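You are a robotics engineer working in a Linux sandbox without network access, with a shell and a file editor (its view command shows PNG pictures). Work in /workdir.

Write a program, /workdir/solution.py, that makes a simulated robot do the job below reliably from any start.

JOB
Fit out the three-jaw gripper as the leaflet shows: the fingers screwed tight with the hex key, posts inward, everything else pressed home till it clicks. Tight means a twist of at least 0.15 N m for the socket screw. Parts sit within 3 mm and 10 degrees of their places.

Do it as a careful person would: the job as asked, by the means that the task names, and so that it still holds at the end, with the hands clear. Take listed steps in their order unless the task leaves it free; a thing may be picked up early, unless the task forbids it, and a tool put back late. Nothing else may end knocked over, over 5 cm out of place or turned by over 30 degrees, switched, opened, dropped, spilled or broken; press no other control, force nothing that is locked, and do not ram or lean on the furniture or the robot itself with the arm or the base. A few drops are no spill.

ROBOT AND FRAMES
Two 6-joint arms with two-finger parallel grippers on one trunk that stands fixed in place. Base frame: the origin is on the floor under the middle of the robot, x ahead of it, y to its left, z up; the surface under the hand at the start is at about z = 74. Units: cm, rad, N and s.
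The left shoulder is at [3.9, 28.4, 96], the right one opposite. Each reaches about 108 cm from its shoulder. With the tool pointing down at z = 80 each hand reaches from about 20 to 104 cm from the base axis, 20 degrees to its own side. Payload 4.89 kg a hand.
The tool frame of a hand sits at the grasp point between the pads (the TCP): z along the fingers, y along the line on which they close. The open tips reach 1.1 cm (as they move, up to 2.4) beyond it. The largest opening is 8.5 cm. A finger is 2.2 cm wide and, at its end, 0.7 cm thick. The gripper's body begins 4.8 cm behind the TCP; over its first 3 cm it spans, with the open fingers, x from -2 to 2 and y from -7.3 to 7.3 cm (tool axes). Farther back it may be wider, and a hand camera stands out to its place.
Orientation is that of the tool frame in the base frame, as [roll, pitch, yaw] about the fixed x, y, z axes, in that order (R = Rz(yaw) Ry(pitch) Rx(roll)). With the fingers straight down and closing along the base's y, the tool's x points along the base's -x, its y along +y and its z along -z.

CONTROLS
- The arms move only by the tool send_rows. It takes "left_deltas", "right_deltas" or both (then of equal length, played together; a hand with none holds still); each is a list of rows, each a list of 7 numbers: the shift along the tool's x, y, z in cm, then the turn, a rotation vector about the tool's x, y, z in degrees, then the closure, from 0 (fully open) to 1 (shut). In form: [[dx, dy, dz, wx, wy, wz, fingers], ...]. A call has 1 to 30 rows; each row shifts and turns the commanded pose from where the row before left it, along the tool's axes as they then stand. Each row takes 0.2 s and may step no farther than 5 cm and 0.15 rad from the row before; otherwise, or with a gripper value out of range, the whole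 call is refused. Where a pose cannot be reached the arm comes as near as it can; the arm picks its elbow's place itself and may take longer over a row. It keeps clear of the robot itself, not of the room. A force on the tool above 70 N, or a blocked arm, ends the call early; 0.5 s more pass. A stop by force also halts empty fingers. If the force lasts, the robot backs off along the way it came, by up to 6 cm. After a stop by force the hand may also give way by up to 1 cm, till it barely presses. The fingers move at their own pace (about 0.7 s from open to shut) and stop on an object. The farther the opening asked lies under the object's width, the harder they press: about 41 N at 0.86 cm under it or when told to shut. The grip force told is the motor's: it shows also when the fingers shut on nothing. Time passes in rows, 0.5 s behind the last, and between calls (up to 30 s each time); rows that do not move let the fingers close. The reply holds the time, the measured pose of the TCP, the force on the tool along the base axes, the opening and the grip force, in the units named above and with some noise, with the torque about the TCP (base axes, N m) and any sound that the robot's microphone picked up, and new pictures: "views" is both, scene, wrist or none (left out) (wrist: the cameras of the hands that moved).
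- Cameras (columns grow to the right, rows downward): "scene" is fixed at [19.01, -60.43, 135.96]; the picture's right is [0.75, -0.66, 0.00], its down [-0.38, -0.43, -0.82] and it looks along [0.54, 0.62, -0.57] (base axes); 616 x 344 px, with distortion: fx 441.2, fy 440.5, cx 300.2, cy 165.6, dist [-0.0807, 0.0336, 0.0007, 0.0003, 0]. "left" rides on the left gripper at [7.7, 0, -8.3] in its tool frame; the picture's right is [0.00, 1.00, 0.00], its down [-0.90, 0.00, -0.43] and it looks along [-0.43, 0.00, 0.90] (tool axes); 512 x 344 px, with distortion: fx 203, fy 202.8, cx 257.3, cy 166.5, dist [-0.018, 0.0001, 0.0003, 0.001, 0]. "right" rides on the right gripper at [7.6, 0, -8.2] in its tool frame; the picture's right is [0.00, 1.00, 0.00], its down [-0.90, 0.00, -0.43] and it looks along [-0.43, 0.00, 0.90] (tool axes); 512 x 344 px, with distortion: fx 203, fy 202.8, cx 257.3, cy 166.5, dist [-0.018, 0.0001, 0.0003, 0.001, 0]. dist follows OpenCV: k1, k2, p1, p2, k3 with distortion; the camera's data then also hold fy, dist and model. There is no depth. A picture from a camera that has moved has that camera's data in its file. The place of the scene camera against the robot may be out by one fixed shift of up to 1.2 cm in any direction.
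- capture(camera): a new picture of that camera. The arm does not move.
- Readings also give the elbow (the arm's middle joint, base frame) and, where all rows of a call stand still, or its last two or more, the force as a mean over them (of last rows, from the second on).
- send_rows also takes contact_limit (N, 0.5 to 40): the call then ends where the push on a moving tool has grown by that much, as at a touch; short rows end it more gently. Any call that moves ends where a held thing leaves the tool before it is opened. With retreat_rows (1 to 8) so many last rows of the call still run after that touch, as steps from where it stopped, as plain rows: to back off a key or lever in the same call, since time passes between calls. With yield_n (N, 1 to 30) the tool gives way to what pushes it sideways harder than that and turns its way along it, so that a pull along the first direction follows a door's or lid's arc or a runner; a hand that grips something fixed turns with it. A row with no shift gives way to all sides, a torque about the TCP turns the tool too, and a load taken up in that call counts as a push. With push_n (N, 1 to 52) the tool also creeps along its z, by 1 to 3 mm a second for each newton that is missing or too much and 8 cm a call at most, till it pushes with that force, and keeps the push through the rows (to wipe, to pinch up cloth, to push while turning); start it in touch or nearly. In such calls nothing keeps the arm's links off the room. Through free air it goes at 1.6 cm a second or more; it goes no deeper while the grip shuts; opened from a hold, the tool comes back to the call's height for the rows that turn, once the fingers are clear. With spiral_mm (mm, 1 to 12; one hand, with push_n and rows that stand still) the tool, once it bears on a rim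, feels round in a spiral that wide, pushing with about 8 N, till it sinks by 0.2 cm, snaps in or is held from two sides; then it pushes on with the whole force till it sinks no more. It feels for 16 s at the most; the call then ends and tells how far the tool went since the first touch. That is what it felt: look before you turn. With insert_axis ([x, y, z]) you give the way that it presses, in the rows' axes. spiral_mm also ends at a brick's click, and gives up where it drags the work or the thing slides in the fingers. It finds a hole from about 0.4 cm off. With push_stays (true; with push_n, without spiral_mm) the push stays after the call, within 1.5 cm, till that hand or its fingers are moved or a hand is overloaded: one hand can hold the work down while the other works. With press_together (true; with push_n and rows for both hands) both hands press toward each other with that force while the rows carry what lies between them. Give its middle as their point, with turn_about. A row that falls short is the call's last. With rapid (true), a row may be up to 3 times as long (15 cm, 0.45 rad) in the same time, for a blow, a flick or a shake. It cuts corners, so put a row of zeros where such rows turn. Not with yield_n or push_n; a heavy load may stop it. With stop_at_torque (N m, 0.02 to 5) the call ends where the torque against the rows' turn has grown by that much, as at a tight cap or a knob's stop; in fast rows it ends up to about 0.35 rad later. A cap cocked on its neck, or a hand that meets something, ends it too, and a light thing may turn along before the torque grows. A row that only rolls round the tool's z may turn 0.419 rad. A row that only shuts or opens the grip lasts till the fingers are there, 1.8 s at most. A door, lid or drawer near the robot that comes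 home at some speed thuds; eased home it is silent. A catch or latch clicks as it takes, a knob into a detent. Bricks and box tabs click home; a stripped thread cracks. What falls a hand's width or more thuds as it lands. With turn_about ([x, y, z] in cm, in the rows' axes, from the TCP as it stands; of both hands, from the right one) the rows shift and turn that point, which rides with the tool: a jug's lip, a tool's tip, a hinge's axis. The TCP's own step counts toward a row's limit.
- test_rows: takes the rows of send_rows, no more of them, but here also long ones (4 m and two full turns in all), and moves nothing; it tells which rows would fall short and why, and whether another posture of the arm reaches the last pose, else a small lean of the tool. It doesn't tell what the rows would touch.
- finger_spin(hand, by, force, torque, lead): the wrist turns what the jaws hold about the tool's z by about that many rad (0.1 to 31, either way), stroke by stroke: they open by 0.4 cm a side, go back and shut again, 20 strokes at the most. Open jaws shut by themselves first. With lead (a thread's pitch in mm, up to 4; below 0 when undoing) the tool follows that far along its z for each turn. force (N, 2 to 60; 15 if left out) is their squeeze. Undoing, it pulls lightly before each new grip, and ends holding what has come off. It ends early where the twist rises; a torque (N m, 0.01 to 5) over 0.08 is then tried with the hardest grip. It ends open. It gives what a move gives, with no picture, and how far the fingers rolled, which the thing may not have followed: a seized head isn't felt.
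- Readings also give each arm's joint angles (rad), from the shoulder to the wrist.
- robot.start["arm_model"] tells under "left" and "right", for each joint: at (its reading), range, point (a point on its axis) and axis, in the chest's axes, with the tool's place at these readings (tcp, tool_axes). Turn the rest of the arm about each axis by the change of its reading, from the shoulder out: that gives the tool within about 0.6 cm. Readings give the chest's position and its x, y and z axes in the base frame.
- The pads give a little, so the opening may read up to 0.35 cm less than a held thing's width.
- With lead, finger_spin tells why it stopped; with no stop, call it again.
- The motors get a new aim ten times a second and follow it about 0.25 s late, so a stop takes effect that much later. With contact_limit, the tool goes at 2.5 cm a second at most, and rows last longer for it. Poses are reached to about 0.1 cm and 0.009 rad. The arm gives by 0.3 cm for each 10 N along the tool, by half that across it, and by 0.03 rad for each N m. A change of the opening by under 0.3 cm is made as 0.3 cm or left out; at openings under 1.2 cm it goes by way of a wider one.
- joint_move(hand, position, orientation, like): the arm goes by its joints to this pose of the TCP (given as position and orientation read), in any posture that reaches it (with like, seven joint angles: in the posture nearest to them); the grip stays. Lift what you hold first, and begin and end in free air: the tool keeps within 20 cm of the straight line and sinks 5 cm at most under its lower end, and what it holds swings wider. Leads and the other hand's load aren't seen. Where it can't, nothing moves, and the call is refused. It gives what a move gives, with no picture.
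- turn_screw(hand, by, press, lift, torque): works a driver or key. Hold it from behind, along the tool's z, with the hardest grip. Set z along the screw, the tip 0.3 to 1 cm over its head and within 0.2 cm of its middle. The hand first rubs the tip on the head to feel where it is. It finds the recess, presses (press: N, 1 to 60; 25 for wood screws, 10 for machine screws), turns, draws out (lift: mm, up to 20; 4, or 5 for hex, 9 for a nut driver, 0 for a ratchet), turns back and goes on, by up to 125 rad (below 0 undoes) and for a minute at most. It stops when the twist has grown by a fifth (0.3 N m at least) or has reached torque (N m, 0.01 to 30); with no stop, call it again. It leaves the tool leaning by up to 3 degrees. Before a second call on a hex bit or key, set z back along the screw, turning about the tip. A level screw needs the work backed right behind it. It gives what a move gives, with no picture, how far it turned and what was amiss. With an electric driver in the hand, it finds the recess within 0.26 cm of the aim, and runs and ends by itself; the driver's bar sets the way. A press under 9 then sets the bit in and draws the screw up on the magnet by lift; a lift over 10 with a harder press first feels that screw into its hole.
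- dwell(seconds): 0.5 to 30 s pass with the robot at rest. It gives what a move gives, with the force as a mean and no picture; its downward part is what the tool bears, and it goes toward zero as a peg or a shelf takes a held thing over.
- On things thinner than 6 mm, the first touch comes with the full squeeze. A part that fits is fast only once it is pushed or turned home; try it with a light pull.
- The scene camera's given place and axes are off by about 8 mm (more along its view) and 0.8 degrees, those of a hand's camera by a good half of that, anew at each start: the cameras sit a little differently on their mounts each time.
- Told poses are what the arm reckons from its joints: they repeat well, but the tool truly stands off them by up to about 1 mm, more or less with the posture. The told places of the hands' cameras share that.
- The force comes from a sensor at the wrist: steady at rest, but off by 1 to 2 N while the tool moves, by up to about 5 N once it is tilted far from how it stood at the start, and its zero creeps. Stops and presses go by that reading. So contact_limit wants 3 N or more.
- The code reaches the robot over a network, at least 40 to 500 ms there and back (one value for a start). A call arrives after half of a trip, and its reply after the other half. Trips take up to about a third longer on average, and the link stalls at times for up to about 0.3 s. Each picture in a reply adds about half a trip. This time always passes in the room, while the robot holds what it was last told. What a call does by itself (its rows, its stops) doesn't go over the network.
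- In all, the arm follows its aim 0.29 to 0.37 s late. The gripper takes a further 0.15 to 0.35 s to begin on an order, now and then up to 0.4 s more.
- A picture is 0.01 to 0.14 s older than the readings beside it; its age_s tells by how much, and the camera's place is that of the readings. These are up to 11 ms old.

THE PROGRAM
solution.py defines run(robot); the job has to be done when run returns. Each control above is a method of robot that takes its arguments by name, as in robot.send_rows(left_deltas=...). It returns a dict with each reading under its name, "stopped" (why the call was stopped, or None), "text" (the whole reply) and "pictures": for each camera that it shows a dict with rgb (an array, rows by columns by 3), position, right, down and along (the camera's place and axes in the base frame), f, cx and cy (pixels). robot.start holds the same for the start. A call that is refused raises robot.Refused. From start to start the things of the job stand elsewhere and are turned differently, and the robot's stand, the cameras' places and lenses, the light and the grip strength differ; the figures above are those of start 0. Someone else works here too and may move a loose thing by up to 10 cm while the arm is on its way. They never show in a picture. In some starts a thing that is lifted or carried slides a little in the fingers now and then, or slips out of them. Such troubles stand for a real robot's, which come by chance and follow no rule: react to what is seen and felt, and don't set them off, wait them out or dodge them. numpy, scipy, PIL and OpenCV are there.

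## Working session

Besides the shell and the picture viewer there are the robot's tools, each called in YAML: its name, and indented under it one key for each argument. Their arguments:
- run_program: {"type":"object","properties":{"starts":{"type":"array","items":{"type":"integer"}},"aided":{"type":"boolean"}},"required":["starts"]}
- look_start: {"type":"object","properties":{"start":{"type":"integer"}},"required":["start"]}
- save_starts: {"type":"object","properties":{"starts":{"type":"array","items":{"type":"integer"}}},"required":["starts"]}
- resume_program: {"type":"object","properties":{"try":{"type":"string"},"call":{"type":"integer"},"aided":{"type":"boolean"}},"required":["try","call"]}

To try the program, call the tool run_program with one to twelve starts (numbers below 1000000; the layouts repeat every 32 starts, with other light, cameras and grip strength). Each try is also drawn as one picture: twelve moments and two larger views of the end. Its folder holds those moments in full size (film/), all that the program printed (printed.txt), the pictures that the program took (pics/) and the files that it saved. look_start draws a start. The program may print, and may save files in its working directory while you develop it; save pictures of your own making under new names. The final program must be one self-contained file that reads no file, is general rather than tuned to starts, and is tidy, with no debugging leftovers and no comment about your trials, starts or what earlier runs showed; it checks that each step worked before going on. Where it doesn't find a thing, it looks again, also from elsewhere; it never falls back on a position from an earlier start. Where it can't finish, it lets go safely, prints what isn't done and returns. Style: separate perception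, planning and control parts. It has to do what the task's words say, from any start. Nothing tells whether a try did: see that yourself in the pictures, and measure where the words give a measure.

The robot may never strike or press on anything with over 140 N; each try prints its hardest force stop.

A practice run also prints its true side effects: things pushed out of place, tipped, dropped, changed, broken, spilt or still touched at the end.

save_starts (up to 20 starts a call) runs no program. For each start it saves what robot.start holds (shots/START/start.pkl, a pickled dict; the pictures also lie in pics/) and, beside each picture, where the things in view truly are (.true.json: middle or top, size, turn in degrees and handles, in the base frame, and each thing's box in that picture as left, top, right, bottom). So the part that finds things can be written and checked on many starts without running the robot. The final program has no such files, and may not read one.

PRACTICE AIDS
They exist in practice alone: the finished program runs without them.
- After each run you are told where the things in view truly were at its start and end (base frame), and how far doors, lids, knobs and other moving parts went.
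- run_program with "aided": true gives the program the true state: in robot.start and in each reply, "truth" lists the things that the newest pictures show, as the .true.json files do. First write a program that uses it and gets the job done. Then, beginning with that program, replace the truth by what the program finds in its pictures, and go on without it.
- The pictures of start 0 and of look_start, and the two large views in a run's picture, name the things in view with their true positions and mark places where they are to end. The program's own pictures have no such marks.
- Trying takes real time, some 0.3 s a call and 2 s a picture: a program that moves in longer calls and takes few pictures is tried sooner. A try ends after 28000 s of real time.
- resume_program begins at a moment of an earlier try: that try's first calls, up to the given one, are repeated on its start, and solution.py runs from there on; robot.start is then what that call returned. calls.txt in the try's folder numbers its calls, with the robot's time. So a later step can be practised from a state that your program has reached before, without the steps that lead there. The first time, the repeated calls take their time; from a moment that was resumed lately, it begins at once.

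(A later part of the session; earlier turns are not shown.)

```bash
cd /workdir; ls; wc -l src/*.py; tail -50 later.txt; ps aux | grep python | head
```

```text
allp.pkl
build.py
core.py
core_v1.py
crop.py
det.pkl
dev.py
dev_src
dump.py
ed.py
first.txt
first_old.txt
geo.py
hubs.pkl
later.txt
leaf.pkl
lg.py
lib0.py
lib1.py
lint.py
log.txt
mkstate.py
mos.py
o1.txt
o2.txt
pics
runs
shots
solution.py
sp.py
src
src_v1
src_v2
start0
stats.py
summ.py
t1.py
t_27.py
t_27b.py
t_amb.py
t_c.py
t_cal.py
t_close.py
t_close2.py
t_col.py
t_dbg.py
t_det.py
t_drop.py
t_fix.py
t_hard.py
t_hold.py
t_inv.py
t_inv2.py
t_key.py
t_keyreach.py
t_map.py
t_mkdet.py
t_ov.py
t_pad.py
t_pin.py
t_pin2.py
t_pin3.py
t_plan.py
t_s.py
t_scr0.py
t_scr1.py
t_scr2.py
t_show.py
t_tip.py
t_why.py
tg.py
tri.py
up.py
v
  288 src/a_base.py
  636 src/b_see.py
  416 src/c_plan.py
  123 src/d_control.py
  574 src/e_job.py
 2037 total
026_start16 #34 22s 16/16 key51 blu33 red50 pad58 pad57 pus56 pad54 fin51 fin45 fin41 pin44 pin43 pin42 scr47 scr44 scr40
026_start16 #255 13s 10/10 key52 pad58 pad57 pad53 fin51 fin46 fin41 scr47 scr44 scr39
026_start21 #135 16s 13/13 key53 pad58 pad57 pad53 fin53 fin51 fin48 pin50 pin44 pin31* scr39 scr38 scr38
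026_start21 #274 14s 11/11 key57 pad59 pad57 pad53 fin53 fin50 fin47 pin32* scr40 scr39 scr38
026_start29 #320 13s 8/8 key45 pad58 pad57 pad56 fin55 scr39 scr39 scr35
026_start34 #104 21s 14/14 key57 pad61 pad60 pad60 pus54 fin61 fin57 fin56 pin40 pin35 pin34 scr40 scr37 scr33
026_start35 #350 8s 7/7 key57 pad62 pad61 pad55 scr45 scr44 scr44
026_start35 #430 7s 5/5 key57 pad62 pad60 pad57 scr43
026_start37 #23 23s 16/16 key54 blu33 red44 pad59 pus59 pad58 pad57 fin55 fin55 fin55 pin42 pin35 pin35 scr42 scr40 scr38
026_start37 #65 20s 15/15 key56 red41 pus59 pad59 pad59 pad59 fin57 fin56 fin55 pin42 pin36 pin34 scr42 scr39 scr39
026_start52 #330 8s 7/7 key50 pad61 pad60 pad60 scr48 scr46 scr41
026_start52 #416 7s 5/5 key50 pad61 pad61 pad60 scr45
026_start8 #302 14s 9/9 key47 pad57 pad57 pad56 fin47* fin36 scr37 scr38 scr35
026_start8 #337 14s 8/8 key46 pad58 pad58 pad56 fin48 scr37 scr38 scr35
026_start9 #205 15s 11/11 key55 pad60 pad60 pad56 fin57 fin52 fin51 pin38 scr40 scr34 scr33
      pin (90, 0) [-13.8  21.7   0.8] q0.38 [0.01 0.16 0.3 ] tilt 90 true 90
026_start9 #329 12s 8/8 key56 pad60 pad60 pad56 fin52 scr39 scr35 scr34
024_start1 #117 23s 15/16 loo34* blu37 red34 pus59 pad58 pad56* pad40* fin54 fin50* pin42 pin39 pin39 scr37 scr37 scr29
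      pad (90, 0) [-16.4  20.6   0.9] q0.40 [-0.01 -0.12 -0.3 ] tilt 90 true 135
024_start12 #118 21s 15/16 loo51 red48 pus57 pad56 pad48* pad39* fin61* fin55* fin46* pin48 pin44 pin43 scr42 scr40 scr24
      finger (90, -90) [  3.3 -10.9   1.2] q0.61 [ 0.01 -0.11  0.31] tilt 95 true 96
024_start13 #116 22s 16/16 loo40 blu36 red43 pad61 pus57 pad58* pad58* fin52* fin50* fin40* pin39 pin35 pin35 scr43 scr43 scr42
024_start18 #116 20s 14/16 loo52 red47 pus60 pad60* pad28 fin55 fin58* fin53* pin38 pin36 pin31 scr41 scr40 scr39*
      loose key (90, 90) [ -2.1 -48.3   0.9] q0.52 [9. 9. 9.] tilt 90 true -1
      pad (0, 0) [-25.9   2.6   0.9] q0.28 [0.23 0.08 0.05] tilt 0 true 89
      MISSED orange finger pad [ 23.2 -34.3   0.9] tilt 90
024_start19 #122 25s 15/16 blu34 red43 pus57 pad54* pad56* pad55* fin55* fin47* fin46* pin37 pin36 pin36 scr36 scr35 scr34
024_start3 #108 22s 15/16 loo45* blu36 red40 pad59 pus57* pad59* fin55 fin57* fin54* pin43 pin42 pin12* scr46 scr43 scr43
      pin (0, 0) [ -2.4 -38.1   1.3] q0.12 [-11.89 -63.6    0.85] tilt 0 true 90
024_start4 #112 20s 15/16 loo42 red34* pus54 pad52 pad56* pad55* fin49* fin43* fin28 pin39 pin34 pin29 scr38 scr35 scr36
024_start5 #115 24s 15/16 loo38 blu36 red44 pad60 pus59 pad54* pad54* fin52* fin44* fin29* pin34 pin32 pin27 scr40 scr39
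      loose key (90, 90) [-10.5  -6.3   2.3] q0.38 [-0.29  0.2   0.07] tilt 95 true 97
agent     8468  0.0  0.0   4320  2656 ?        S    17:19   0:00 grep python
```

```bash
cd /workdir; cat src/a_base.py src/b_see.py
```

```text
"""Fits out the three-jaw gripper as its leaflet shows.

Lengths are in cm, angles in degrees, forces in N. The parts of this file:
geometry and models, perception, planning, control, and the job itself.
"""
import itertools
from contextlib import suppress
from dataclasses import dataclass, field
from functools import cache

import cv2
import numpy as np
from scipy import ndimage
from scipy.optimize import least_squares
from scipy.spatial.transform import Rotation

# ======================================================================
# Geometry
# ======================================================================

X, Y, UP = np.eye(3)
DOWN = np.diag([-1.0, 1.0, -1.0])
SIDE = {"left": 1, "right": -1}
OTHER = {"left": "right", "right": "left"}


class Failed(Exception):
    """A step that did not work."""


def vec(*values):
    return np.array(values, float)


def norm(v):
    return np.linalg.norm(v, axis=-1)


def unit(v):
    return v / (norm(v)[..., None] + 1e-12)


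def wrap(angle):
    return (angle + 180) % 360 - 180


def turn(axis, angle=1.0):
    return Rotation.from_rotvec(np.radians(angle) * np.asarray(axis, float)).as_matrix()


def turn_vector(R):
    return np.degrees(Rotation.from_matrix(R).as_rotvec())


def swing(a, b):
    """The turn vector that takes one direction to another by the shortest way."""
    return unit(np.cross(a, b)) * np.degrees(np.arccos(np.clip(a @ b, -1, 1)))


def tilt_of(v):
    return np.degrees(np.arccos(np.clip(v[..., 2], -1, 1)))


def heading(v):
    return float(np.degrees(np.arctan2(v[1], v[0])))


def towards(angle):
    return turn(UP, angle)[:, 0]


def tool(yaw=0.0, pitch=0.0, roll=0.0):
    """Fingers down, the camera looking along yaw; pitch swings the fingers that way."""
    return turn(UP, yaw) @ turn(Y, -pitch) @ turn(X, roll) @ DOWN


class Pose:
    def __init__(self, p=(0, 0, 0), R=None):
        self.p = np.array(p, float)
        self.R = np.eye(3) if R is None else R

    def __matmul__(self, other):
        if isinstance(other, Pose):
            return Pose(self.R @ other.p + self.p, self.R @ other.R)
        return np.asarray(other, float) @ self.R.T + self.p

    def inverse(self):
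        return Pose(-self.p @ self.R, self.R.T)

    def local(self, points):
        return (points - self.p) @ self.R

    def shifted(self, shift):
        return Pose(self.p + shift, self.R)

    def ahead(self, distance):
        return self.shifted(self.R[:, 2] * distance)

    def at_height(self, z):
        return Pose([*self.p[:2], z], self.R)


def is_near(a, b, distance, angle):
    return norm(a.p - b.p) < distance and norm(turn_vector(a.R.T @ b.R)) < angle


def ring(radius, z, count, centre=(0, 0)):
    a = np.arange(count) * 2 * np.pi / count
    return np.c_[centre[0] + radius * np.cos(a), centre[1] + radius * np.sin(a), np.full(count, z)]


class Solid:
    """A box, or a cylinder about its own z."""

    def __init__(self, pose, half, is_round=False):
        self.pose, self.half, self.is_round = pose, np.array(half, float), is_round

    def placed(self, pose):
        return Solid(pose @ self.pose, self.half, self.is_round)

    def distance(self, points):
        q = np.abs(self.pose.local(points))
        if self.is_round:
            d = np.stack([np.hypot(q[..., 0], q[..., 1]), q[..., 2]], -1) - self.half[1:]
        else:
            d = q - self.half
        return norm(np.maximum(d, 0)) + np.minimum(d.max(-1), 0)

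    def face(self, way):
        """The flat face that looks most nearly this way; None if that is a cylinder's round side."""
        local = way @ self.pose.R
        axis = np.eye(3)[np.abs(local).argmax()]
        if self.is_round and not axis[2]:
            return None
        return Solid(self.pose @ Pose(axis * self.half * np.sign(local)), self.half * (1 - axis), self.is_round)

    def corners(self):
        if self.is_round:
            return self.pose @ (np.vstack([ring(1, -1, 24), ring(1, 1, 24)]) * self.half)
        return self.pose @ (np.array(list(itertools.product((-1, 1), repeat=3))) * self.half)

    def skin(self, spacing):
        """Points all over the surface."""
        ticks = [np.linspace(-1, 1, int(np.ceil(2 * h / spacing)) + 1) for h in self.half]
        q = np.stack(np.meshgrid(*ticks), -1).reshape(-1, 3)
        q = q[np.abs(q).max(1) == 1]
        if self.is_round:
            q[:, :2] = unit(q[:, :2]) * np.abs(q[:, :2]).max(1, keepdims=True)
        return self.pose @ (q * self.half)


def box(x0, x1, y0, y1, z0, z1):
    low, high = vec(x0, y0, z0), vec(x1, y1, z1)
    return Solid(Pose((low + high) / 2), np.abs(high - low) / 2)


def rod(radius, z0, z1, x=0.0, y=0.0):
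    return Solid(Pose([x, y, (z0 + z1) / 2]), [radius, radius, abs(z1 - z0) / 2], True)


def placed(solids, pose):
    return [s.placed(pose) for s in solids]


def clearance(solids, points):
    return np.min([s.distance(points) for s in solids], axis=0)


# ======================================================================
# Models: the fixture (origin on the table under its hub), the parts and the hand
# ======================================================================

TABLE = 74.0
JAWS = [Pose(R=turn(UP, angle)) for angle in (0, 120, 240)]
JAW_TOP, PORT_TOP, PLATE_TOP = 7.4, 4.0, 0.8
PIN_RADIUS, SCREW_RADIUS = 4.5, 6.1
OPEN_PORT, SHUT_PORT = vec(-7.93, 2.4, PORT_TOP), vec(-7.93, -2.4, PORT_TOP)

PLATE = box(-10.5, 7.2, -8, 8, 0, PLATE_TOP)
TRAYS = [box(-2.7, 5.7, 15.1, 27.9, 0, 1.6), box(-11.3, -7.7, 19.15, 28.35, 0, 1.3)]
BODY = rod(6.2, 0, 6.0)
PORT_BLOCK = box(-10.2, -6.2, -4.8, 4.8, 0, PORT_TOP)
JAW_BARS = [box(1.8, 7.2, -1.1, 1.1, 6.0, JAW_TOP).placed(jaw) for jaw in JAWS]
TOWER = [BODY, PORT_BLOCK, box(-6.3, -5, -2, 2, 0, 3.5), rod(1.4, 0, JAW_TOP), *JAW_BARS]
NOOK = box(-6.2, -4.4, -4.6, 4.6, 0, 1.2)
BOLTS = [rod(0.6, 0, 1.2, x, y) for x in (-9.3, 6) for y in (-6.9, 6.9)]
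SOCKETS = [rod(0.25, 1.1, 1.2, *bolt.pose.p[:2]) for bolt in BOLTS]
FIXTURE = [PLATE, *TRAYS, *TOWER]

TRAY_HOLES = [rod(0.7, 1.5, 1.6, 1.5 + x, 21.5 + y) for x in (-2.2, 2.2) for y in (-4.2, 0, 4.2)] + [
    rod(0.7, 1.2, 1.3, -9.5, 23.75 + y) for y in (-2.76, 2.76)]


# A posture is how far a part's z is tipped from the vertical, and how the part is turned about that z.
UPRIGHT, LYING, INVERTED = (0, 0), (90, 0), (180, 0)


def attitude(posture):
    return turn(Y, posture[0]) @ turn(UP, posture[1])


@dataclass(eq=False)
class Kind:
    """A part's shape about its middle, with z up as it is mounted."""
    name: str
    pieces: list            # (solid, material), stacked along z; a solid without thickness is a hole's mouth
    postures: list          # the ways it comes to rest; it can be put to use from the first

    @property
    def lies(self):
        return self.postures[0] != UPRIGHT

    @property
    def solids(self):
        return [solid for solid, _ in self.pieces if solid.half[2] > 0]

    @property
    def is_round(self):
        return all(solid.is_round for solid in self.solids)

    @property
    def half_length(self):
        return max(s.pose.p[2] + s.half[2] for s in self.solids)

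    def radius(self, z):
        return np.max([s.half[1] * (np.abs(z - s.pose.p[2]) <= s.half[2] + 1e-6) for s in self.solids], axis=0)

    def tipped(self, up):
        """How far it is from the posture in which it is of use, given the vertical in its own frame."""
        if self.lies and self.is_round:
            return np.abs(tilt_of(up) - 90)
        return tilt_of(np.abs(up) @ attitude(self.postures[0]).T if self.lies else up)

    def centre(self, material=None):
        """The centre of its volume, or of its pieces of one material."""
        solids = [solid for solid, made_of in self.pieces if material in (None, made_of)]
        volumes = [solid.half.prod() * (np.pi / 4 if solid.is_round else 1) for solid in solids]
        return np.average([solid.pose.p for solid in solids], axis=0, weights=volumes)


def coupling(colour):
    return Kind(colour + " coupling", [(rod(0.5, -1.8, -0.6), "steel"), (rod(0.8, -0.6, 0.2), "steel"),
                                       (rod(0.8, 0.2, 1.8), colour)], [LYING, INVERTED, UPRIGHT])


POST, SCREW_HOLE, BAR_TOP = -1.7, 1.6, -1.15
BLUE, RED = coupling("blue"), coupling("red")
PUSHER = Kind("pusher", [(rod(0.8, -1.7, -0.5), "amber"), (rod(1.2, -0.5, 1.7), "amber")], [LYING, INVERTED, UPRIGHT])
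PIN = Kind("pin", [(rod(0.5, -1.35, 1.35), "steel")], [LYING, UPRIGHT])
SCREW = Kind("screw", [(rod(0.39, -1.45, 0.65), "black"), (rod(0.65, 0.65, 1.45), "black")], [LYING, INVERTED])
PAD = Kind("pad", [(rod(0.9, -0.95, 0.95), "amber")], [UPRIGHT, LYING])
FINGER = Kind("finger", [(box(-2.6, 2.6, -1, 1, -2.3, BAR_TOP), "steel"),
                         (rod(0.5, BAR_TOP, BAR_TOP), "black"), (rod(0.42, BAR_TOP, BAR_TOP, SCREW_HOLE), "black"),
                         (rod(0.8, BAR_TOP, 1.1, POST), "steel"), (rod(0.5, 1.1, 2.3, POST), "steel")],
              [UPRIGHT, (90, 90), (90, -90), (90, 180)])
KEY = Kind("key", [(box(-3.15, 3.15, -0.95, 0.95, 3.4, 5), "yellow")], [UPRIGHT])
LOOSE_KEY = Kind("loose key", [*KEY.pieces, (rod(0.35, -5, 3.4), "black")], [(90, 90), (70, 0), INVERTED])
HOLDER = Kind("key holder", [(box(-2.8, 2.8, -2.8, 2.8, -2.25, 2.25), "grey")], [UPRIGHT])
KEY_TIP, KEY_HEIGHT = vec(0, 0, -5), 5.5
KEY_STAND = [LOOSE_KEY.solids[1], HOLDER.solids[0].placed(Pose((HOLDER.half_length - KEY_HEIGHT) * UP))]

# Where the parts' middles come to be; a screw's place is where it rests before it is turned.
PLACES = {BLUE: [Pose(OPEN_PORT + 0.6 * UP)], RED: [Pose(SHUT_PORT + 0.6 * UP)], PUSHER: [Pose(7.9 * UP)],
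          PIN: [jaw @ Pose([PIN_RADIUS, 0, 7.3]) for jaw in JAWS],
          FINGER: [jaw @ Pose([PIN_RADIUS, 0, 9.7]) for jaw in JAWS],
          SCREW: [jaw @ Pose([SCREW_RADIUS, 0, 8.7]) for jaw in JAWS],
          PAD: [jaw @ Pose([PIN_RADIUS + POST, 0, 11.6]) for jaw in JAWS]}

FULL_GAP = 8.5
CAMERA_MOUNT = Pose([7.65, 0, -8.25], turn(Y, -25.45) @ turn(UP, 90))


def tip_reach(gap):
    """How far the fingertips stand beyond the TCP."""
    return float(np.interp(gap, [0, 2, 3.4, 6, FULL_GAP], [2.4, 2.4, 2.32, 1.88, 1.1]))


def hand_solids(gap):
    """Four finger pieces, then the linkages, the body and the camera, in the tool frame."""
    tip, face = tip_reach(gap), gap / 2
    fingers, links = [], []
    for s in (1, -1):
        fingers += [box(-1.1, 1.1, s * face, s * (face + 0.75), tip - 3.8, tip),
                    box(-1.1, 1.1, s * (face + 0.6), s * (face + 1.5), tip - 4, tip - 0.7)]
        links += [box(-1.8, 1.8, s * (face + 0.3), s * (face + 3.3), tip - 6.3, tip - 3.8),
                  box(-2, 2, s * 1.5, s * (6.5 + gap / 10), -10, -4.2)]
    return [*fingers, *links, box(-2, 2, -4, 4, -8, -4.8), rod(4.3, -18, -7.8),
            box(4, 11, -2.6, 2.6, -14.5, -7)]


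# ======================================================================
# Perception
# ======================================================================

class View:
    """A hand camera's picture, with the tool pose at which it was taken."""

    def __init__(self, picture, hand, tool_pose, mount, gap):
        self.hand, self.tool, self.mount, self.gap = hand, tool_pose, mount, gap
        self.rgb = picture["rgb"].astype(np.float32)
        self.focal = vec(picture["f"], picture.get("fy", picture["f"]))
        self.centre = vec(picture["cx"], picture["cy"])
        self.dist = vec(*picture.get("dist", [0] * 5))
        self.shape = self.rgb.shape[:2]

    @property
    def camera(self):
        return self.tool @ self.mount

    def project(self, points, camera=None):
        c = (camera or self.camera).local(points)
        depth = np.maximum(c[..., 2], 0.3)
        x, y = c[..., 0] / depth, c[..., 1] / depth
        r2 = np.minimum(x * x + y * y, 4)
        k1, k2, p1, p2 = self.dist[:4]
        k = 1 + k1 * r2 + k2 * r2 * r2
        x_, y_ = np.clip(x, -2, 2), np.clip(y, -2, 2)
        return np.stack([x * k + 2 * p1 * x_ * y_ + p2 * (r2 + 2 * x_ * x_),
                         y * k + 2 * p2 * x_ * y_ + p1 * (r2 + 2 * y_ * y_)], -1) * self.focal + self.centre

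    def on_plane(self, pixels, z):
        """Where the rays through these pixels meet a level plane."""
        xy = (np.asarray(pixels, float) - self.centre) / self.focal
        ideal = xy
        for _ in range(2):
            r2 = (ideal ** 2).sum(-1, keepdims=True)
            ideal = xy / (1 + self.dist[0] * r2 + self.dist[1] * r2 * r2)
        camera = self.camera
        rays = np.concatenate([ideal, np.ones_like(ideal[..., :1])], -1) @ camera.R.T
        return camera.p + rays * ((z - camera.p[2]) / np.minimum(rays[..., 2], -1e-3))[..., None]

    def ground(self):
        return self.on_plane(np.stack(np.indices(self.shape)[::-1], -1), TABLE)

    def cover(self, solids, grow=0):
        """The pixels that these solids cover."""
        mask = np.zeros(self.shape, np.uint8)
        camera = self.camera
        for solid in solids:
            points = solid.corners()
            if camera.local(points)[:, 2].min() < 1:
                points = solid.skin(solid.half.max() / 4)
                points = points[camera.local(points)[:, 2] > 0.5]
            if len(points) > 2:
                hull = cv2.convexHull(np.round(self.project(points) * 16).astype(np.int32))
                cv2.fillConvexPoly(mask, hull, 1, shift=4)
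        if grow:
            mask = cv2.dilate(mask, cv2.getStructuringElement(cv2.MORPH_ELLIPSE, (2 * grow + 1,) * 2))
        return mask > 0

    def own_hand(self, grow=4):
        return self.cover(placed(hand_solids(self.gap)[:-1], self.tool), grow)

    def colour(self, blur):
        """Brightness, warmth (red over blue) and greenness, all as logarithms."""
        r, g, b = np.moveaxis(np.log(cv2.GaussianBlur(self.rgb, (0, 0), blur) + 4), -1, 0)
        return np.dstack([(r + g + b) / 3, r - b, g - (r + b) / 2])


def sample(image, pixels, outside=0.0):
    """Bilinear samples of an image at (column, row) places."""
    flat = np.asarray(pixels, np.float32).reshape(-1, 2)
    count = len(flat)
    flat = np.pad(flat, ((0, -count % 1024), (0, 0))).reshape(-1, 1024, 2)
    values = cv2.remap(image.astype(np.float32), flat, None, cv2.INTER_LINEAR,
                       borderMode=cv2.BORDER_CONSTANT, borderValue=(outside,) * 4)
    return values.reshape(-1, *image.shape[2:])[:count].reshape(*pixels.shape[:-1], *image.shape[2:])


def grid(xs, ys, z=0.0):
    return np.array([(x, y, z) for x in xs for y in ys], float)


def table_colour(colour, usable):
    """The commonest warm colour among the usable pixels."""
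    pixels = colour[usable][::3]
    pixels = pixels[pixels[:, 1] > 0.12]
    if len(pixels) < 200:
        raise Failed("the table is not in view")
    mode = np.median(pixels, axis=0)
    for _ in range(4):
        distance = norm((pixels - mode) / vec(0.5, 0.1, 0.04))
        mode = np.median(pixels[distance <= np.median(distance)], axis=0)
    return mode


def find_fixture(views):
    """The fixture's rough pose, by its pattern of dark, steel and bare table, and how well it fits."""
< truncated lines 389-651 >
... part.solids]
        free = self.clear & on_table & ~view.cover(tall, 2)
        table = free & ~view.cover(low, 2)
        plate = free & view.cover(lids, 2) & ~view.cover(placed(SOCKETS + TRAY_HOLES, frame), 1)
        plate &= ~ndimage.binary_dilation(view.cover(low) & ~view.cover(lids))

        usual = table_colour(colour, table)
        off = np.abs(colour - usual)
        plain = table & (off[..., 1] < 0.16) & (off[..., 2] < 0.06)
        for _ in range(2):
            base = smooth_over(colour, plain, 2.2 * scale)
            off = np.abs(colour - base)
            plain = table & (off[..., 0] < 0.3) & (off[..., 1] < 0.09) & (off[..., 2] < 0.05)
        light, warmth, green = np.moveaxis(colour - np.where(table[..., None], base, usual), -1, 0)
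        dark = np.maximum(ramp(light, -0.5, -1.3), ramp(warmth, -0.06, -0.22) * ramp(light, 0.2, -0.2))
        pale = ramp(warmth, -0.04, -0.3) * ramp(light, -0.7, -0.35)
        bare = plate & ~view.cover(placed(BOLTS, frame), 1)
        if bare.sum() > 50:
            shade = self.plate_shade(colour[..., 0], bare & view.cover(lids), frame, scale)
            dark = np.where(plate, ramp(shade, -0.03, -0.6), dark)
            pale = np.where(plate, ramp(shade, 0.15, 0.7) * ramp(warmth, -0.12, -0.25), pale)
        tinted = np.maximum(ramp(warmth, -0.6, -0.9), ramp(np.abs(green), 0.1, 0.2))
        yellow = ramp(green, 0.1, 0.5)
        self.maps = {name: np.where(where, value, np.nan).astype(np.float32) for name, value, where in (
            ("black", dark * (1 - ramp(warmth, 0.15, 0.4)) * (1 - tinted), table | plate),
            ("steel", pale * (1 - tinted), table | bare),
            ("grey", ramp(warmth, -0.1, -0.35), table),
            ("blue", ramp(warmth, -0.45, -1.1), free),
            ("red", ramp(green, -0.05, -0.35), free),
            ("amber", ramp(warmth, 0.08, 0.6) * ramp(green, 0.0, 0.05), free),
            ("yellow", yellow * ramp(green - 0.3 * warmth, -0.02, 0.05), self.clear))}

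    def plate_shade(self, light, plate, frame, scale):
        """Brightness against the bare plate, which darkens toward the foot of the gripper's body."""
        points = frame.local(self.view.on_plane(np.argwhere(plate)[:, ::-1], TABLE + PLATE_TOP))
        shadow = np.zeros_like(light)
        shadow[plate] = np.exp(-np.maximum(clearance(TOWER[:2], points), 0) / 1.2)
        plain, depth = plate, 0.0
        for _ in range(4):
            smooth = smooth_over(np.dstack([light, shadow]), plain, 2 * scale)
            a, b = light - smooth[..., 0], shadow - smooth[..., 1]
            depth = np.clip((a * b)[plain].sum() / ((b * b)[plain].sum() + 1), -1.5, 0)
            shade = a - depth * b
            plain = plate & (np.abs(shade) < max(0.12, np.quantile(np.abs(shade[plate]), 0.7)))
        return shade

    def hide(self, part):
        """Takes a part that is accounted for out of the maps."""
        covered = self.view.cover(part.solids, 2)
        for image in self.maps.values():
            image[covered] = np.nan


@cache
def appearance(kind, posture):
    """The pieces to draw. Of steel only upper faces and lying rods are pale; the rest mirrors the table."""
    pieces = []
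    for solid, material in kind.pieces:
        top = solid.face(attitude(posture)[2]) if material == "steel" else None
        level = solid.pose.p[2]
        pieces += [(solid, None, level), (top, material, level)] if top else [(solid, material, level)]
    return pieces


class Outline:
    """Scores poses of a part in one look, by how much more of its materials lies inside its outline than around it."""
    RIM = 0.45

    def __init__(self, look, kind, posture, near):
        self.look, self.camera = look, look.view.camera
        solids, materials, self.levels = zip(*appearance(kind, posture))
        corners = [solid.corners() for solid in solids]
        self.corners, self.splits = np.vstack(corners), np.cumsum([len(c) for c in corners])[:-1]
        names = sorted(set(filter(None, materials)))
        self.labels = [names.index(material) + 2 if material else 0 for material in materials]
        self.per_cm = look.view.focal[0] / max(self.camera.local(near)[2], 3)
        self.fine = int(np.clip(round(28 / self.per_cm), 1, 2 if kind is LOOSE_KEY else 4))
        self.per_cm *= self.fine

        reach = norm(self.corners).max() + (5 if kind is LOOSE_KEY else 2)
        pixels = look.view.project(near + reach * unit(np.array(list(itertools.product((-1, 0, 1), repeat=3)))))
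        size = look.view.shape[::-1]
        self.low = np.clip(np.floor(pixels.min(0)), 0, vec(*size) - 4).astype(int)
        high = np.clip(np.ceil(pixels.max(0)), self.low + 4, size).astype(int)
        maps = {name: look.maps[name][self.low[1]:high[1], self.low[0]:high[0]] for name in names}
        around = np.max([m for name, m in maps.items() if name != "black" or len(maps) == 1], axis=0)
        self.layers = [cv2.resize(np.dstack([np.nan_to_num(m), np.isfinite(m)]).astype(np.float32), None,
                                  fx=self.fine, fy=self.fine) for m in (around, *maps.values())]

    def measure(self, pose):
        """The score and the area that was seen, both in square cm."""
        pixels = (self.look.view.project(pose @ self.corners, self.camera) - self.low + 0.5) * self.fine - 0.5
        rim = max(1, round(self.RIM * self.per_cm))
        size = vec(*self.layers[0].shape[1::-1])
        low = np.clip(pixels.min(0) - rim - 1, 0, size - 1).astype(int)
        high = np.clip(pixels.max(0) + rim + 2, low + 1, size).astype(int)
        hulls = [cv2.convexHull(h) for h in np.split(np.round((pixels - low) * 16).astype(np.int32), self.splits)]
        image = np.zeros((high - low)[::-1], np.uint8)
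        cv2.polylines(image, hulls, True, 1, 2 * rim, shift=4)
        for i in np.argsort(-np.abs(vec(*self.levels) - pose.local(self.camera.p)[2]), kind="stable"):
            cv2.fillConvexPoly(image, hulls[i], self.labels[i], shift=4)
        sums = []
        for label, layer in enumerate(self.layers, 1):
            mask = (image == label).view(np.uint8)
            mean = cv2.mean(layer[low[1]:high[1], low[0]:high[0]], mask)[:2]
            sums.append(vec(*mean) * cv2.countNonZero(mask) / self.per_cm ** 2)
        around, (evidence, area) = sums[0], np.sum(sums[1:], axis=0)
        return evidence - area * (0.2 + (around[0] + 0.15) / (around[1] + 0.3)), area


def rate(part, looks):
    """A part's score over these looks; sets its quality."""
    outlines = [Outline(look, part.kind, part.posture, part.pose @ part.kind.centre()) for look in looks]
    score, area = np.sum([outline.measure(part.pose) for outline in outlines] + [(0, 1)], axis=0)
    part.quality = score / area
    return score


def climb(score, start, steps, rounds):
    """Maximises a score by steps along each axis that are halved when none helps."""
    best, top = np.array(start, float), score(np.array(start, float))
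    for halving in range(rounds):
        for _ in range(8):
            before = top
            for move in np.diag(steps) / 2 ** halving:
                for sign in (1, -1):
                    value = score(best + sign * move)
                    if value > top:
                        best, top = best + sign * move, value
                        break
            if top == before:
                break
    return best, top


@cache
def underside(kind, posture):
    """Places along a part in this posture, how far it reaches below its middle there, and where it balances."""
    R = attitude(posture)
    points = np.vstack([solid.skin(0.1) for solid in kind.solids]) @ R.T
    points = points[np.argsort(points[:, 2])]
    lowest = points[np.unique(np.round(points[:, 0] / 0.15), return_index=True)[1]]
    return lowest[:, 0], -lowest[:, 2], (R @ kind.centre())[0]


def resting(kind, posture, bench, x, y, yaw, lift=0.0, tilt=0.0):
    """The pose in which a part comes to rest there; a tipped part's head points along yaw."""
    if posture == UPRIGHT:
        above = KEY_HEIGHT if kind is KEY else kind.half_length
        return Pose([x, y, bench.floor(vec(x, y, 0)) + above + lift], turn(UP, yaw))
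    along, below, balance = underside(kind, posture)
    props = bench.floor(vec(x, y, 0) + along[:, None] * towards(yaw)) + below
    slopes = np.linspace(-0.7, 0.7, 71)
    heights = (props - slopes[:, None] * along).max(1)
    i = np.argmin(heights + slopes * balance)
    tilt += np.degrees(np.arctan(slopes[i]))
    return Pose([x, y, heights[i] + lift], turn(UP, yaw) @ attitude((posture[0] - tilt, posture[1])))


def fit_posture(kind, posture, near, level, looks, bench):
    """The pose that fits the best of the looks best, for a part in one posture with this level of it near a point."""
    def start_at(yaw):
        return [*(near - level * turn(UP, yaw) @ attitude(posture)[:, 2])[:2], yaw]

    guess = resting(kind, posture, bench, *start_at(0))
    outlines = [Outline(look, kind, posture, vec(*near[:2], (guess @ kind.centre())[2])) for look in looks]
    worth = np.array([o.measure(guess)[1] * sharpness(o.camera.p - guess.p) for o in outlines])
    outlines = [outlines[i] for i in np.argsort(-worth)[:6] if worth[i] > 0.1 * worth.max()]
    may_lean = posture[0] == 90 and bench.near_fixture(near, 3)
    tower = placed(TOWER[:2], bench.frame)
    spine = np.linspace(-1, 1, 5)[:, None] * UP * kind.half_length

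    def score(state, count=6):
        pose = resting(kind, posture, bench, *state)
        value = sum(o.measure(pose)[0] for o in outlines[:count])
        if may_lean:
            value -= 10 * max(0, 0.25 - clearance(tower, pose @ spine).min())
        return value

    def rough(state):
        return score(state, 3)

    yaws = [0] if kind.is_round and posture[0] != 90 else range(0, 360, 20)
    states = [climb(rough, start, [0.4, 0.4, 12], 3)[0] for start in sorted(map(start_at, yaws), key=rough)[-2:]]
    if len(yaws) > 1:
        states.append(climb(rough, max(states, key=score) + vec(0, 0, 180), [0.4, 0.4, 12], 3)[0])
    state = climb(score, max(states, key=score), [0.12, 0.12, 3], 3)[0]
    if may_lean and len(outlines) > 2:
        state = climb(lambda s: score(s) - 0.1 * len(outlines) * (abs(s[3]) + abs(s[4]) / 40),
                      [*state, 0, 0], [0.16, 0.16, 4, 0.2, 8], 3)[0]
    return Part(kind, resting(kind, posture, bench, *state), 0.0, posture, [o.look for o in outlines])


def likelihood(part):
    """A weight for a part's posture. The key's handle looks alike in all of them, so there the shaft decides."""
    if part.kind is LOOSE_KEY:
        views, images = [look.view for look in part.looks], [look.maps["black"] for look in part.looks]
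        return 0.6 + plan_view(views, images, part.pose @ np.linspace(KEY_TIP, UP, 12))[0].mean()
    return 1.0 if part.usable else 0.91 if part.kind is PAD else 0.95


def fit_part(kind, near, level, looks, bench):
    """The part of this kind near a point, in its usual posture unless several looks show another."""
    postures = kind.postures if bench.disturbed and len(looks) > 1 else kind.postures[:1]
    fits = [fit_posture(kind, posture, near, level, looks, bench) for posture in postures]
    looks = [look for look in looks if any(look in fit.looks for fit in fits)]
    return max(fits, key=lambda fit: rate(fit, looks) * likelihood(fit))


def find_bore(pad):
    """Puts a pad the right way round, by the dark middle that its open end shows."""
    reversed_ = 0.0
    for look, end in itertools.product(pad.looks, (1, -1)):
        z = end * PAD.half_length
        ray = look.view.camera.p - pad.pose @ (z * UP)
        red = np.where(look.clear, look.view.rgb[..., 0] + 4, np.nan)
        rim, middle = (sample(red, look.view.project(pad.pose @ ring(r, z, 12)), np.nan).mean() for r in (0.7, 0.2))
        facing = max(end * unit(ray) @ pad.axis - 0.2, 0) * sharpness(ray)
        reversed_ += end * facing * np.nan_to_num(np.log(rim / middle) - 0.15)
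    if reversed_ > 0:
        pad.reverse()


def spots(material, height, looks, bench, count):
    """The places where the looks together show most of a material."""
    xs, ys = np.arange(bench.front, bench.back, 0.25), np.arange(bench.right, bench.left, 0.25)
    points = bench.frame @ grid(xs, ys).reshape(len(xs), len(ys), 3)
    points[..., 2] = bench.floor(points) + height
    seen, weight = plan_view([look.view for look in looks], [look.maps[material] for look in looks], points)
    seen = ndimage.gaussian_filter(seen * weight / (weight + 0.15), 2.2)
    found = []
    while len(found) < count and seen.max() > 0.06:
        peak = points[np.unravel_index(seen.argmax(), seen.shape)]
        blob = (norm(points - peak) < 3) & (seen > 0.5 * seen.max())
        pieces = ndimage.label(blob)[0]
        blob = pieces == pieces.flat[seen.argmax()]
        found.append(np.average(points[blob], axis=0, weights=seen[blob]))
        seen[ndimage.binary_dilation(blob, iterations=3)] = 0
    return found


def find_parts(looks, bench, wanted):
    """Finds up to the wanted number of each kind, the plainest kinds first; each find hides its pixels."""
    parts = []
    for material, heights in (("yellow", {KEY: 10, LOOSE_KEY: 1.5}), ("grey", {HOLDER: 4}), ("blue", {BLUE: 0.9}),
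                              ("red", {RED: 0.9}), ("amber", {PAD: 1.2, PUSHER: 1.2}), ("steel", {FINGER: 1.3}),
                              ("steel", {PIN: 0.6}), ("black", {SCREW: 0.55})):
        count = sum(wanted.get(kind, 0) for kind in heights) + 4
        fits = [fit_part(kind, near, kind.centre(material)[2], looks, bench) for kind, height in heights.items()
                if wanted.get(kind) for near in spots(material, height, looks, bench, count)]
        for part in sorted(fits, key=lambda part: -part.quality * likelihood(part)):
            rate(part, part.looks)
            if part.plain and sum(p.kind is part.kind for p in parts) < wanted[part.kind]:
                parts.append(part)
                if part.kind is PAD and bench.disturbed:
                    find_bore(part)
                for look in looks:
                    look.hide(part)
    return parts


def find_key_tip(view, length):
    """The tip of the held key in the tool frame, given how far it reaches; None if it does not show.

    Against the bare table the shaft is a dark stub beyond the handle."""
    xs, ys = np.arange(-1.5, 2.2, 0.02), np.arange(-1.6, 1.6, 0.02)
    red = sample(view.rgb[..., 0], view.project(view.tool @ grid(xs, ys, length).reshape(len(xs), len(ys), 3)))
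    dark = np.clip(1 - red / np.median(red[xs > 1.5]), 0, 1)
    depth = ndimage.gaussian_filter(dark, 3)[:, np.abs(ys) < 0.8].max(1)
    if depth.max() < 0.45:
        return None
    end = np.flatnonzero(depth > depth.max() / 2)[-1]
    across = np.maximum(dark[max(end - 25, 0):end - 5].mean(0) - 0.25, 0)
    return vec(xs[end] - 0.2, np.average(ys, weights=across + 1e-6), length)
```

```bash
cd /workdir; sed -n 95,375p src/b_see.py
```

```text
        mode = np.median(pixels[distance <= np.median(distance)], axis=0)
    return mode


def find_fixture(views):
    """The fixture's rough pose, by its pattern of dark, steel and bare table, and how well it fits."""
    around = grid(np.arange(-13, 10, 1.5), np.arange(-11, 31, 1.5))
    apart = clearance(FIXTURE, around)
    tops = lambda solids: np.vstack([p[p[:, 2] > p[:, 2].max() - 0.01] for p in (
        Solid(s.pose, s.half - vec(0.5, 0.5, 0), s.is_round).skin(1.3) for s in solids)])
    dark = tops([BODY, *TRAYS])
    pattern = [dark[clearance(TOWER[3:], dark) > 0.8], tops([PORT_BLOCK, *JAW_BARS]),
               around[(apart > 1) & (apart < 3)]]
    evidence = []
    for view in views:
        colour, ground, free = view.colour(1.0), view.ground(), ~view.own_hand(12)
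        table = table_colour(colour, free & (np.abs(ground[..., 1]) < 45) & (norm(ground[..., :2]) < 100))
        light, warmth = colour[..., 0] - table[0], colour[..., 1] / table[1]
        grey = np.clip(3 - 4.5 * warmth, -1, 1)
        maps = [np.minimum(grey, np.clip(-4 * light, -1, 1)), np.minimum(grey, np.clip(4 * light + 1, -1, 1)), -grey]
        evidence.append([m * free for m in maps])

    def best_of(places, yaws):
        scores = np.zeros((len(yaws), len(places)))
        for row, yaw in zip(scores, yaws):
            for view, maps in zip(views, evidence):
                for points, image in zip(pattern, maps):
                    row += sample(image, view.project(places[:, None] + points @ turn(UP, yaw).T)).mean(1)
        i, j = np.unravel_index(scores.argmax(), scores.shape)
        return Pose(places[j], turn(UP, yaws[i])), scores[i, j] / 3

    pose, _ = best_of(grid(np.arange(32, 92, 1.5), np.arange(-24, 24.1, 1.5), TABLE), [-12, 0, 12])
    near = np.arange(-2, 2.1, 0.4)
    return best_of(pose.p + grid(near, near), heading(pose.R[:, 0]) + np.arange(-8, 9, 2))


def fixture_edges():
    """Points on the fixture's sharpest edges, each with the way to the bright side of it."""
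    def rim(centre, radius, count, bright_outside=True):
        points = ring(radius, centre[2], count, centre)
        return points, unit(points - centre) * (1 if bright_outside else -1)

    def border(solid, spacing):
        points, inward = [], []
        for axis, sign in itertools.product((0, 1), (1, -1)):
            for along in np.arange(0.4 - solid.half[1 - axis], solid.half[1 - axis] - 0.3, spacing):
                q = solid.half * sign * np.eye(3)[axis] + along * np.eye(3)[1 - axis] + solid.half * UP
                points.append(solid.pose @ q)
                inward.append(-sign * solid.pose.R[:, axis])
        return np.array(points), np.array(inward)

    edges = [border(bar, 0.45) for bar in JAW_BARS] + [border(PORT_BLOCK, 0.55)]
    edges += [rim(UP * JAW_TOP, 1.4, 20, False), rim(UP * JAW_TOP, 0.85, 16)]
    for jaw in JAWS:
        edges += [rim(jaw @ vec(PIN_RADIUS, 0, JAW_TOP), 0.52, 12), rim(jaw @ vec(SCREW_RADIUS, 0, JAW_TOP), 0.38, 8)]
    return [np.vstack(column) for column in zip(*edges)]


def hidden(solids, points, eye):
    """Which points these solids hide from the eye."""
    steps = np.arange(0.4, 9, 0.4)[:, None, None]
    return clearance(solids, points + steps * unit(eye - points)).min(0) < -0.05


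def find_edges(view, image, points, across, reach):
    """Searches across each model edge for the steepest rise of the image; gives pixels, normals and rises."""
    pixels = view.project(points)
    along = unit(view.project(points + 0.02 * np.cross(across, UP)) - pixels)
    normal = np.c_[-along[:, 1], along[:, 0]]
    normal *= np.sign((normal * (view.project(points + 0.02 * across) - pixels)).sum(1))[:, None]
    offsets = np.arange(-reach - 0.75, reach + 0.76, 0.25)
    profile = sample(image, pixels[:, None] + offsets[:, None] * normal[:, None], np.nan)
    rise = np.nan_to_num(profile[:, 6:] - profile[:, :-6])
    peak, rows = np.clip(rise.argmax(1), 1, rise.shape[1] - 2), np.arange(len(rise))
    before, top, after = (rise[rows, peak + k] for k in (-1, 0, 1))
    between = np.clip(0.5 * (before - after) / np.minimum(before - 2 * top + after, -1e-6), -1, 1)
    found = pixels + (offsets[3:-3][peak] + 0.25 * between)[:, None] * normal
    return found, normal, np.where((top >= before) & (top >= after), top, 0)


def calibrate(views, fixture):
    """Fits one hand's camera mount and the fixture's pose, as that hand reckons it, to its views.

    The mount is corrected in place. Gives the fixture's pose and the share of edges that fit."""
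    points, across = fixture_edges()
    mount = views[0].mount
    greys = [cv2.GaussianBlur(view.rgb.mean(2), (0, 0), 0.6) for view in views]
    usable = []
    for view in views:
        world = fixture @ points
        blocked = sample(view.own_hand(14), view.project(world), 1) > 0
        usable.append(~blocked & ~hidden(placed(TOWER, fixture), world, view.camera.p))
    state, rough = np.zeros(11), fixture
    spread = vec(0.5, 0.5, 0.5, 0.3, 0.3, 0.3, 2, 2, 0.05, 3, 0.5)

    def poses(s):
        return CAMERA_MOUNT @ Pose(s[:3], turn(s[3:6])), rough @ Pose(s[6:9], turn(UP, s[9]))

    for reach, farthest in ((14, 22), (10, 22), (6, 22), (3, 22), (5, 60), (3.5, 60), (2.5, 60), (2, 60), (2, 60)):
        matches = []
        for view, grey, use in zip(views, greys, usable):
            found, normal, rise = find_edges(view, grey, fixture @ points[use], across[use] @ fixture.R.T, reach)
            good = (rise > 0.05 * np.median(grey)) & (norm(view.camera.p - fixture @ (UP * JAW_TOP)) < farthest)
            matches.append((points[use][good], found[good], normal[good]))

        def misfit(s):
            camera, frame = poses(s)
            errors = [((view.project(frame @ model, view.tool @ camera) - found) * normal).sum(1) + s[10]
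                      for view, (model, found, normal) in zip(views, matches)]
            return np.concatenate([*errors, np.tile(0.1 * s / spread, 4), np.tile(3 * s[8], 100)])

        state = least_squares(misfit, state, loss="cauchy", f_scale=max(0.35, reach / 6), max_nfev=8).x
        camera, fixture = poses(state)
        mount.p, mount.R = camera.p, camera.R
    fitting = np.abs(misfit(state)[:sum(len(model) for model, _, _ in matches)]) < 0.8
    return fixture, fitting.sum() / max(1, sum(use.sum() for use in usable))


@dataclass(eq=False)
class Part:
    kind: Kind
    pose: Pose
    quality: float = 0.0    # how plainly it shows, up to about 0.6
    posture: tuple = UPRIGHT
    looks: list = field(default_factory=list)

    @property
    def solids(self):
        return placed(self.kind.solids + (KEY_STAND if self.kind is KEY else []), self.pose)

    @property
    def plain(self):
        return self.quality > (0.1 if self.kind in (PIN, SCREW) else 0.22)

    @property
    def usable(self):
        """Whether it rests in the posture from which it can be put to use."""
        return self.posture == self.kind.postures[0]

    @property
    def axis(self):
        return self.pose.R[:, 2]

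    def reverse(self):
        """Takes the part to be the other way round."""
        if self.kind is KEY:
            self.pose = self.pose @ Pose(R=turn(UP, 180))
        else:
            self.pose, self.posture = self.pose @ Pose(R=turn(X, 180)), (180 - self.posture[0], 0)


def sharpness(ray):
    """How much a view from that far and that steep is worth; 1 from 25 cm straight above."""
    return (25 * np.maximum(ray[..., 2], 0) / (ray ** 2).sum(-1)) ** 3


def plan_view(views, images, points):
    """The mean of what the views show at these points, and the weight behind it; NaN pixels do not count."""
    total, weight = np.zeros(points.shape[:-1]), np.zeros(points.shape[:-1])
    for view, image in zip(views, images):
        seen = sample(image, view.project(points), np.nan)
        w = np.isfinite(seen) * sharpness(view.camera.p - points)
        total += w * np.nan_to_num(seen)
        weight += w
    return total / (weight + 1e-6), weight


class Bench:
    """What stands fast: the fixture, the table's edges, the leaflet, and what has been mounted so far."""

    def __init__(self, fixtures, views):
        self.fixtures = fixtures
        self.frame = Pose(np.mean([f.p for f in fixtures.values()], axis=0), fixtures["left"].R)
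        self.mounted, self.parts = [], []
        self.key = None             # the key as it last stood in its holder
        self.disturbed = False      # whether parts may have fallen into other postures
        bare, paper = [], []
        for view in views:
            colour, free = view.colour(1.0), ~view.own_hand() & ~view.cover(placed(FIXTURE, self.frame))
            near = norm(self.frame.local(view.ground()) / vec(20, 45, 1)) < 1
            light, warmth, green = np.moveaxis(colour - table_colour(colour, free & near), -1, 0)
            bare.append(np.where(free, (np.abs(warmth) < 0.14) & (np.abs(green) < 0.05), np.nan))
            paper.append(np.where(free, (warmth < -0.15) & (light > 0.25), np.nan))
        self.front = -self.table_end(views, bare, -X, 15, np.arange(-35, 36, 2.0))
        self.back = self.table_end(views, bare, X, 10, np.r_[32:46:1.0, -46:-32:1.0], share=0.6)
        self.left = self.table_end(views, bare, Y, 35, np.arange(-10, 16, 1.0))
        self.right = -self.table_end(views, bare, -Y, 35, np.arange(-15, 11, 1.0))
        self.leaflet = self.find_leaflet(views, paper)

    def table_end(self, views, bare, way, start, across, share=0.5):
        """How far the bare table goes from the hub in one direction."""
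        steps = np.arange(start, 80, 0.5)
        points = steps[:, None, None] * way + across[:, None] * np.cross(UP, way)
        seen = plan_view(views, bare, self.frame @ points)[0].mean(1)
        return steps[np.argmax(ndimage.maximum_filter1d(seen, 5, origin=-2) < share)]

    def find_leaflet(self, views, paper):
        """The leaflet as a leaning slab on a foot, placed by the white rim along its lower edge."""
        def contrast(poses, inside, outside):
            points = np.array([pose @ np.vstack([inside, outside]) for pose in poses])
            seen = plan_view(views, paper, self.frame @ points)[0]
            return poses[np.argmax(seen[:, :len(inside)].mean(1) - seen[:, len(inside):].mean(1))]

        along = np.arange(-15, 16, 1.5)
        edge = contrast([Pose([x, 0, 0], turn(UP, yaw)) for x in np.arange(9, 30, 0.25) for yaw in range(-16, 17)],
                        grid([0.3, 0.7], along), grid([-0.3, -1], along))
        edge = contrast([edge @ Pose([0, y, 0]) for y in np.arange(-12, 12.1, 0.5)],
                        grid([0.3, 0.7], [-20.5, -19, -17, 17, 19, 20.5]),
                        grid([0.3, 0.7], [-25, -23, -22, 22, 23, 25]))
        slab = box(0, 33, -21.5, 21.5, -0.8, 0.3).placed(Pose(R=turn(Y, -55)))
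        return placed([slab, box(-0.2, 20, -22, 22, 0, 0.6)], self.frame @ edge)

    def floor(self, points):
        """The height of what a part would lie on: the table, the base plate or a tray."""
        local = self.frame.local(points)
        height = np.zeros(local.shape[:-1])
        for solid in (PLATE, *TRAYS):
            over = (np.abs(local - solid.pose.p) < solid.half)[..., :2].all(-1)
            height[over] = 2 * solid.half[2]
        return TABLE + height

    def loose(self, kind):
        """The loose parts of a kind, the plainest first."""
        return sorted((part for part in self.parts if part.kind is kind), key=lambda part: -part.quality)

    def near_fixture(self, point, margin=2.0):
        return clearance(FIXTURE, self.frame.local(point)) < margin

    def room(self):
        """The table, the wall at its left, the stores behind, and the leaflet."""
        return [*placed([box(self.front, 80, self.right, self.left, -10, 0),
                         box(-90, 80, self.left + 1.5, self.left + 20, -10, 150),
                         box(self.back, 80, self.right, self.left, 0, 13),
                         box(self.back + 13, 80, self.right, self.left, 0, 60)], self.frame),
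                *self.leaflet]

    def obstacles(self, but=None):
        things = [part for part in self.mounted + self.parts if part is not but]
        return [*self.room(), *placed(FIXTURE, self.frame), self.key.solids[-1], *(s for t in things for s in t.solids)]


def smooth_over(image, weight, sigma):
    """A blur that draws only on the weighted pixels."""
    size = image.shape[1::-1]
    stack = cv2.resize(np.dstack([image * weight[..., None], weight]).astype(np.float32), None,
                       fx=0.25, fy=0.25, interpolation=cv2.INTER_AREA)
    stack = cv2.GaussianBlur(stack, (0, 0), sigma / 4) + 0.01 * cv2.GaussianBlur(stack, (0, 0), sigma)
    stack = cv2.resize(stack, size)
    return stack[..., :-1] / (stack[..., -1:] + 1e-6)


def ramp(value, none, full):
    return np.clip((value - none) / (full - none), 0, 1)


class Look:
    """A view turned into maps of how much each pixel looks like each material, NaN where it cannot tell."""

    def __init__(self, view, bench):
        self.view, frame = view, bench.fixtures[view.hand]
        colour = view.colour(0.6)
        ground = frame.local(view.ground())
        scale = view.focal[0] / (view.camera.p[2] - TABLE)
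        low = placed([PLATE, *TRAYS], frame)
        lids = [solid.face(UP) for solid in low]
        on_table = ((ground[..., 0] > bench.front + 0.7) & (ground[..., 0] < bench.back - 3)
                    & (ground[..., 1] > bench.right + 1.5) & (ground[..., 1] < bench.left - 1.5))
        self.clear = ~view.own_hand() & ~view.cover(bench.leaflet, 2)
        tall = placed([*TOWER, NOOK], frame) + [s for part in bench.mounted for s in part.solids]
        free = self.clear & on_table & ~view.cover(tall, 2)
        table = free & ~view.cover(low, 2)
        plate = free & view.cover(lids, 2) & ~view.cover(placed(SOCKETS + TRAY_HOLES, frame), 1)
        plate &= ~ndimage.binary_dilation(view.cover(low) & ~view.cover(lids))

        usual = table_colour(colour, table)
        off = np.abs(colour - usual)
        plain = table & (off[..., 1] < 0.16) & (off[..., 2] < 0.06)
        for _ in range(2):
            base = smooth_over(colour, plain, 2.2 * scale)
            off = np.abs(colour - base)
            plain = table & (off[..., 0] < 0.3) & (off[..., 1] < 0.09) & (off[..., 2] < 0.05)
```

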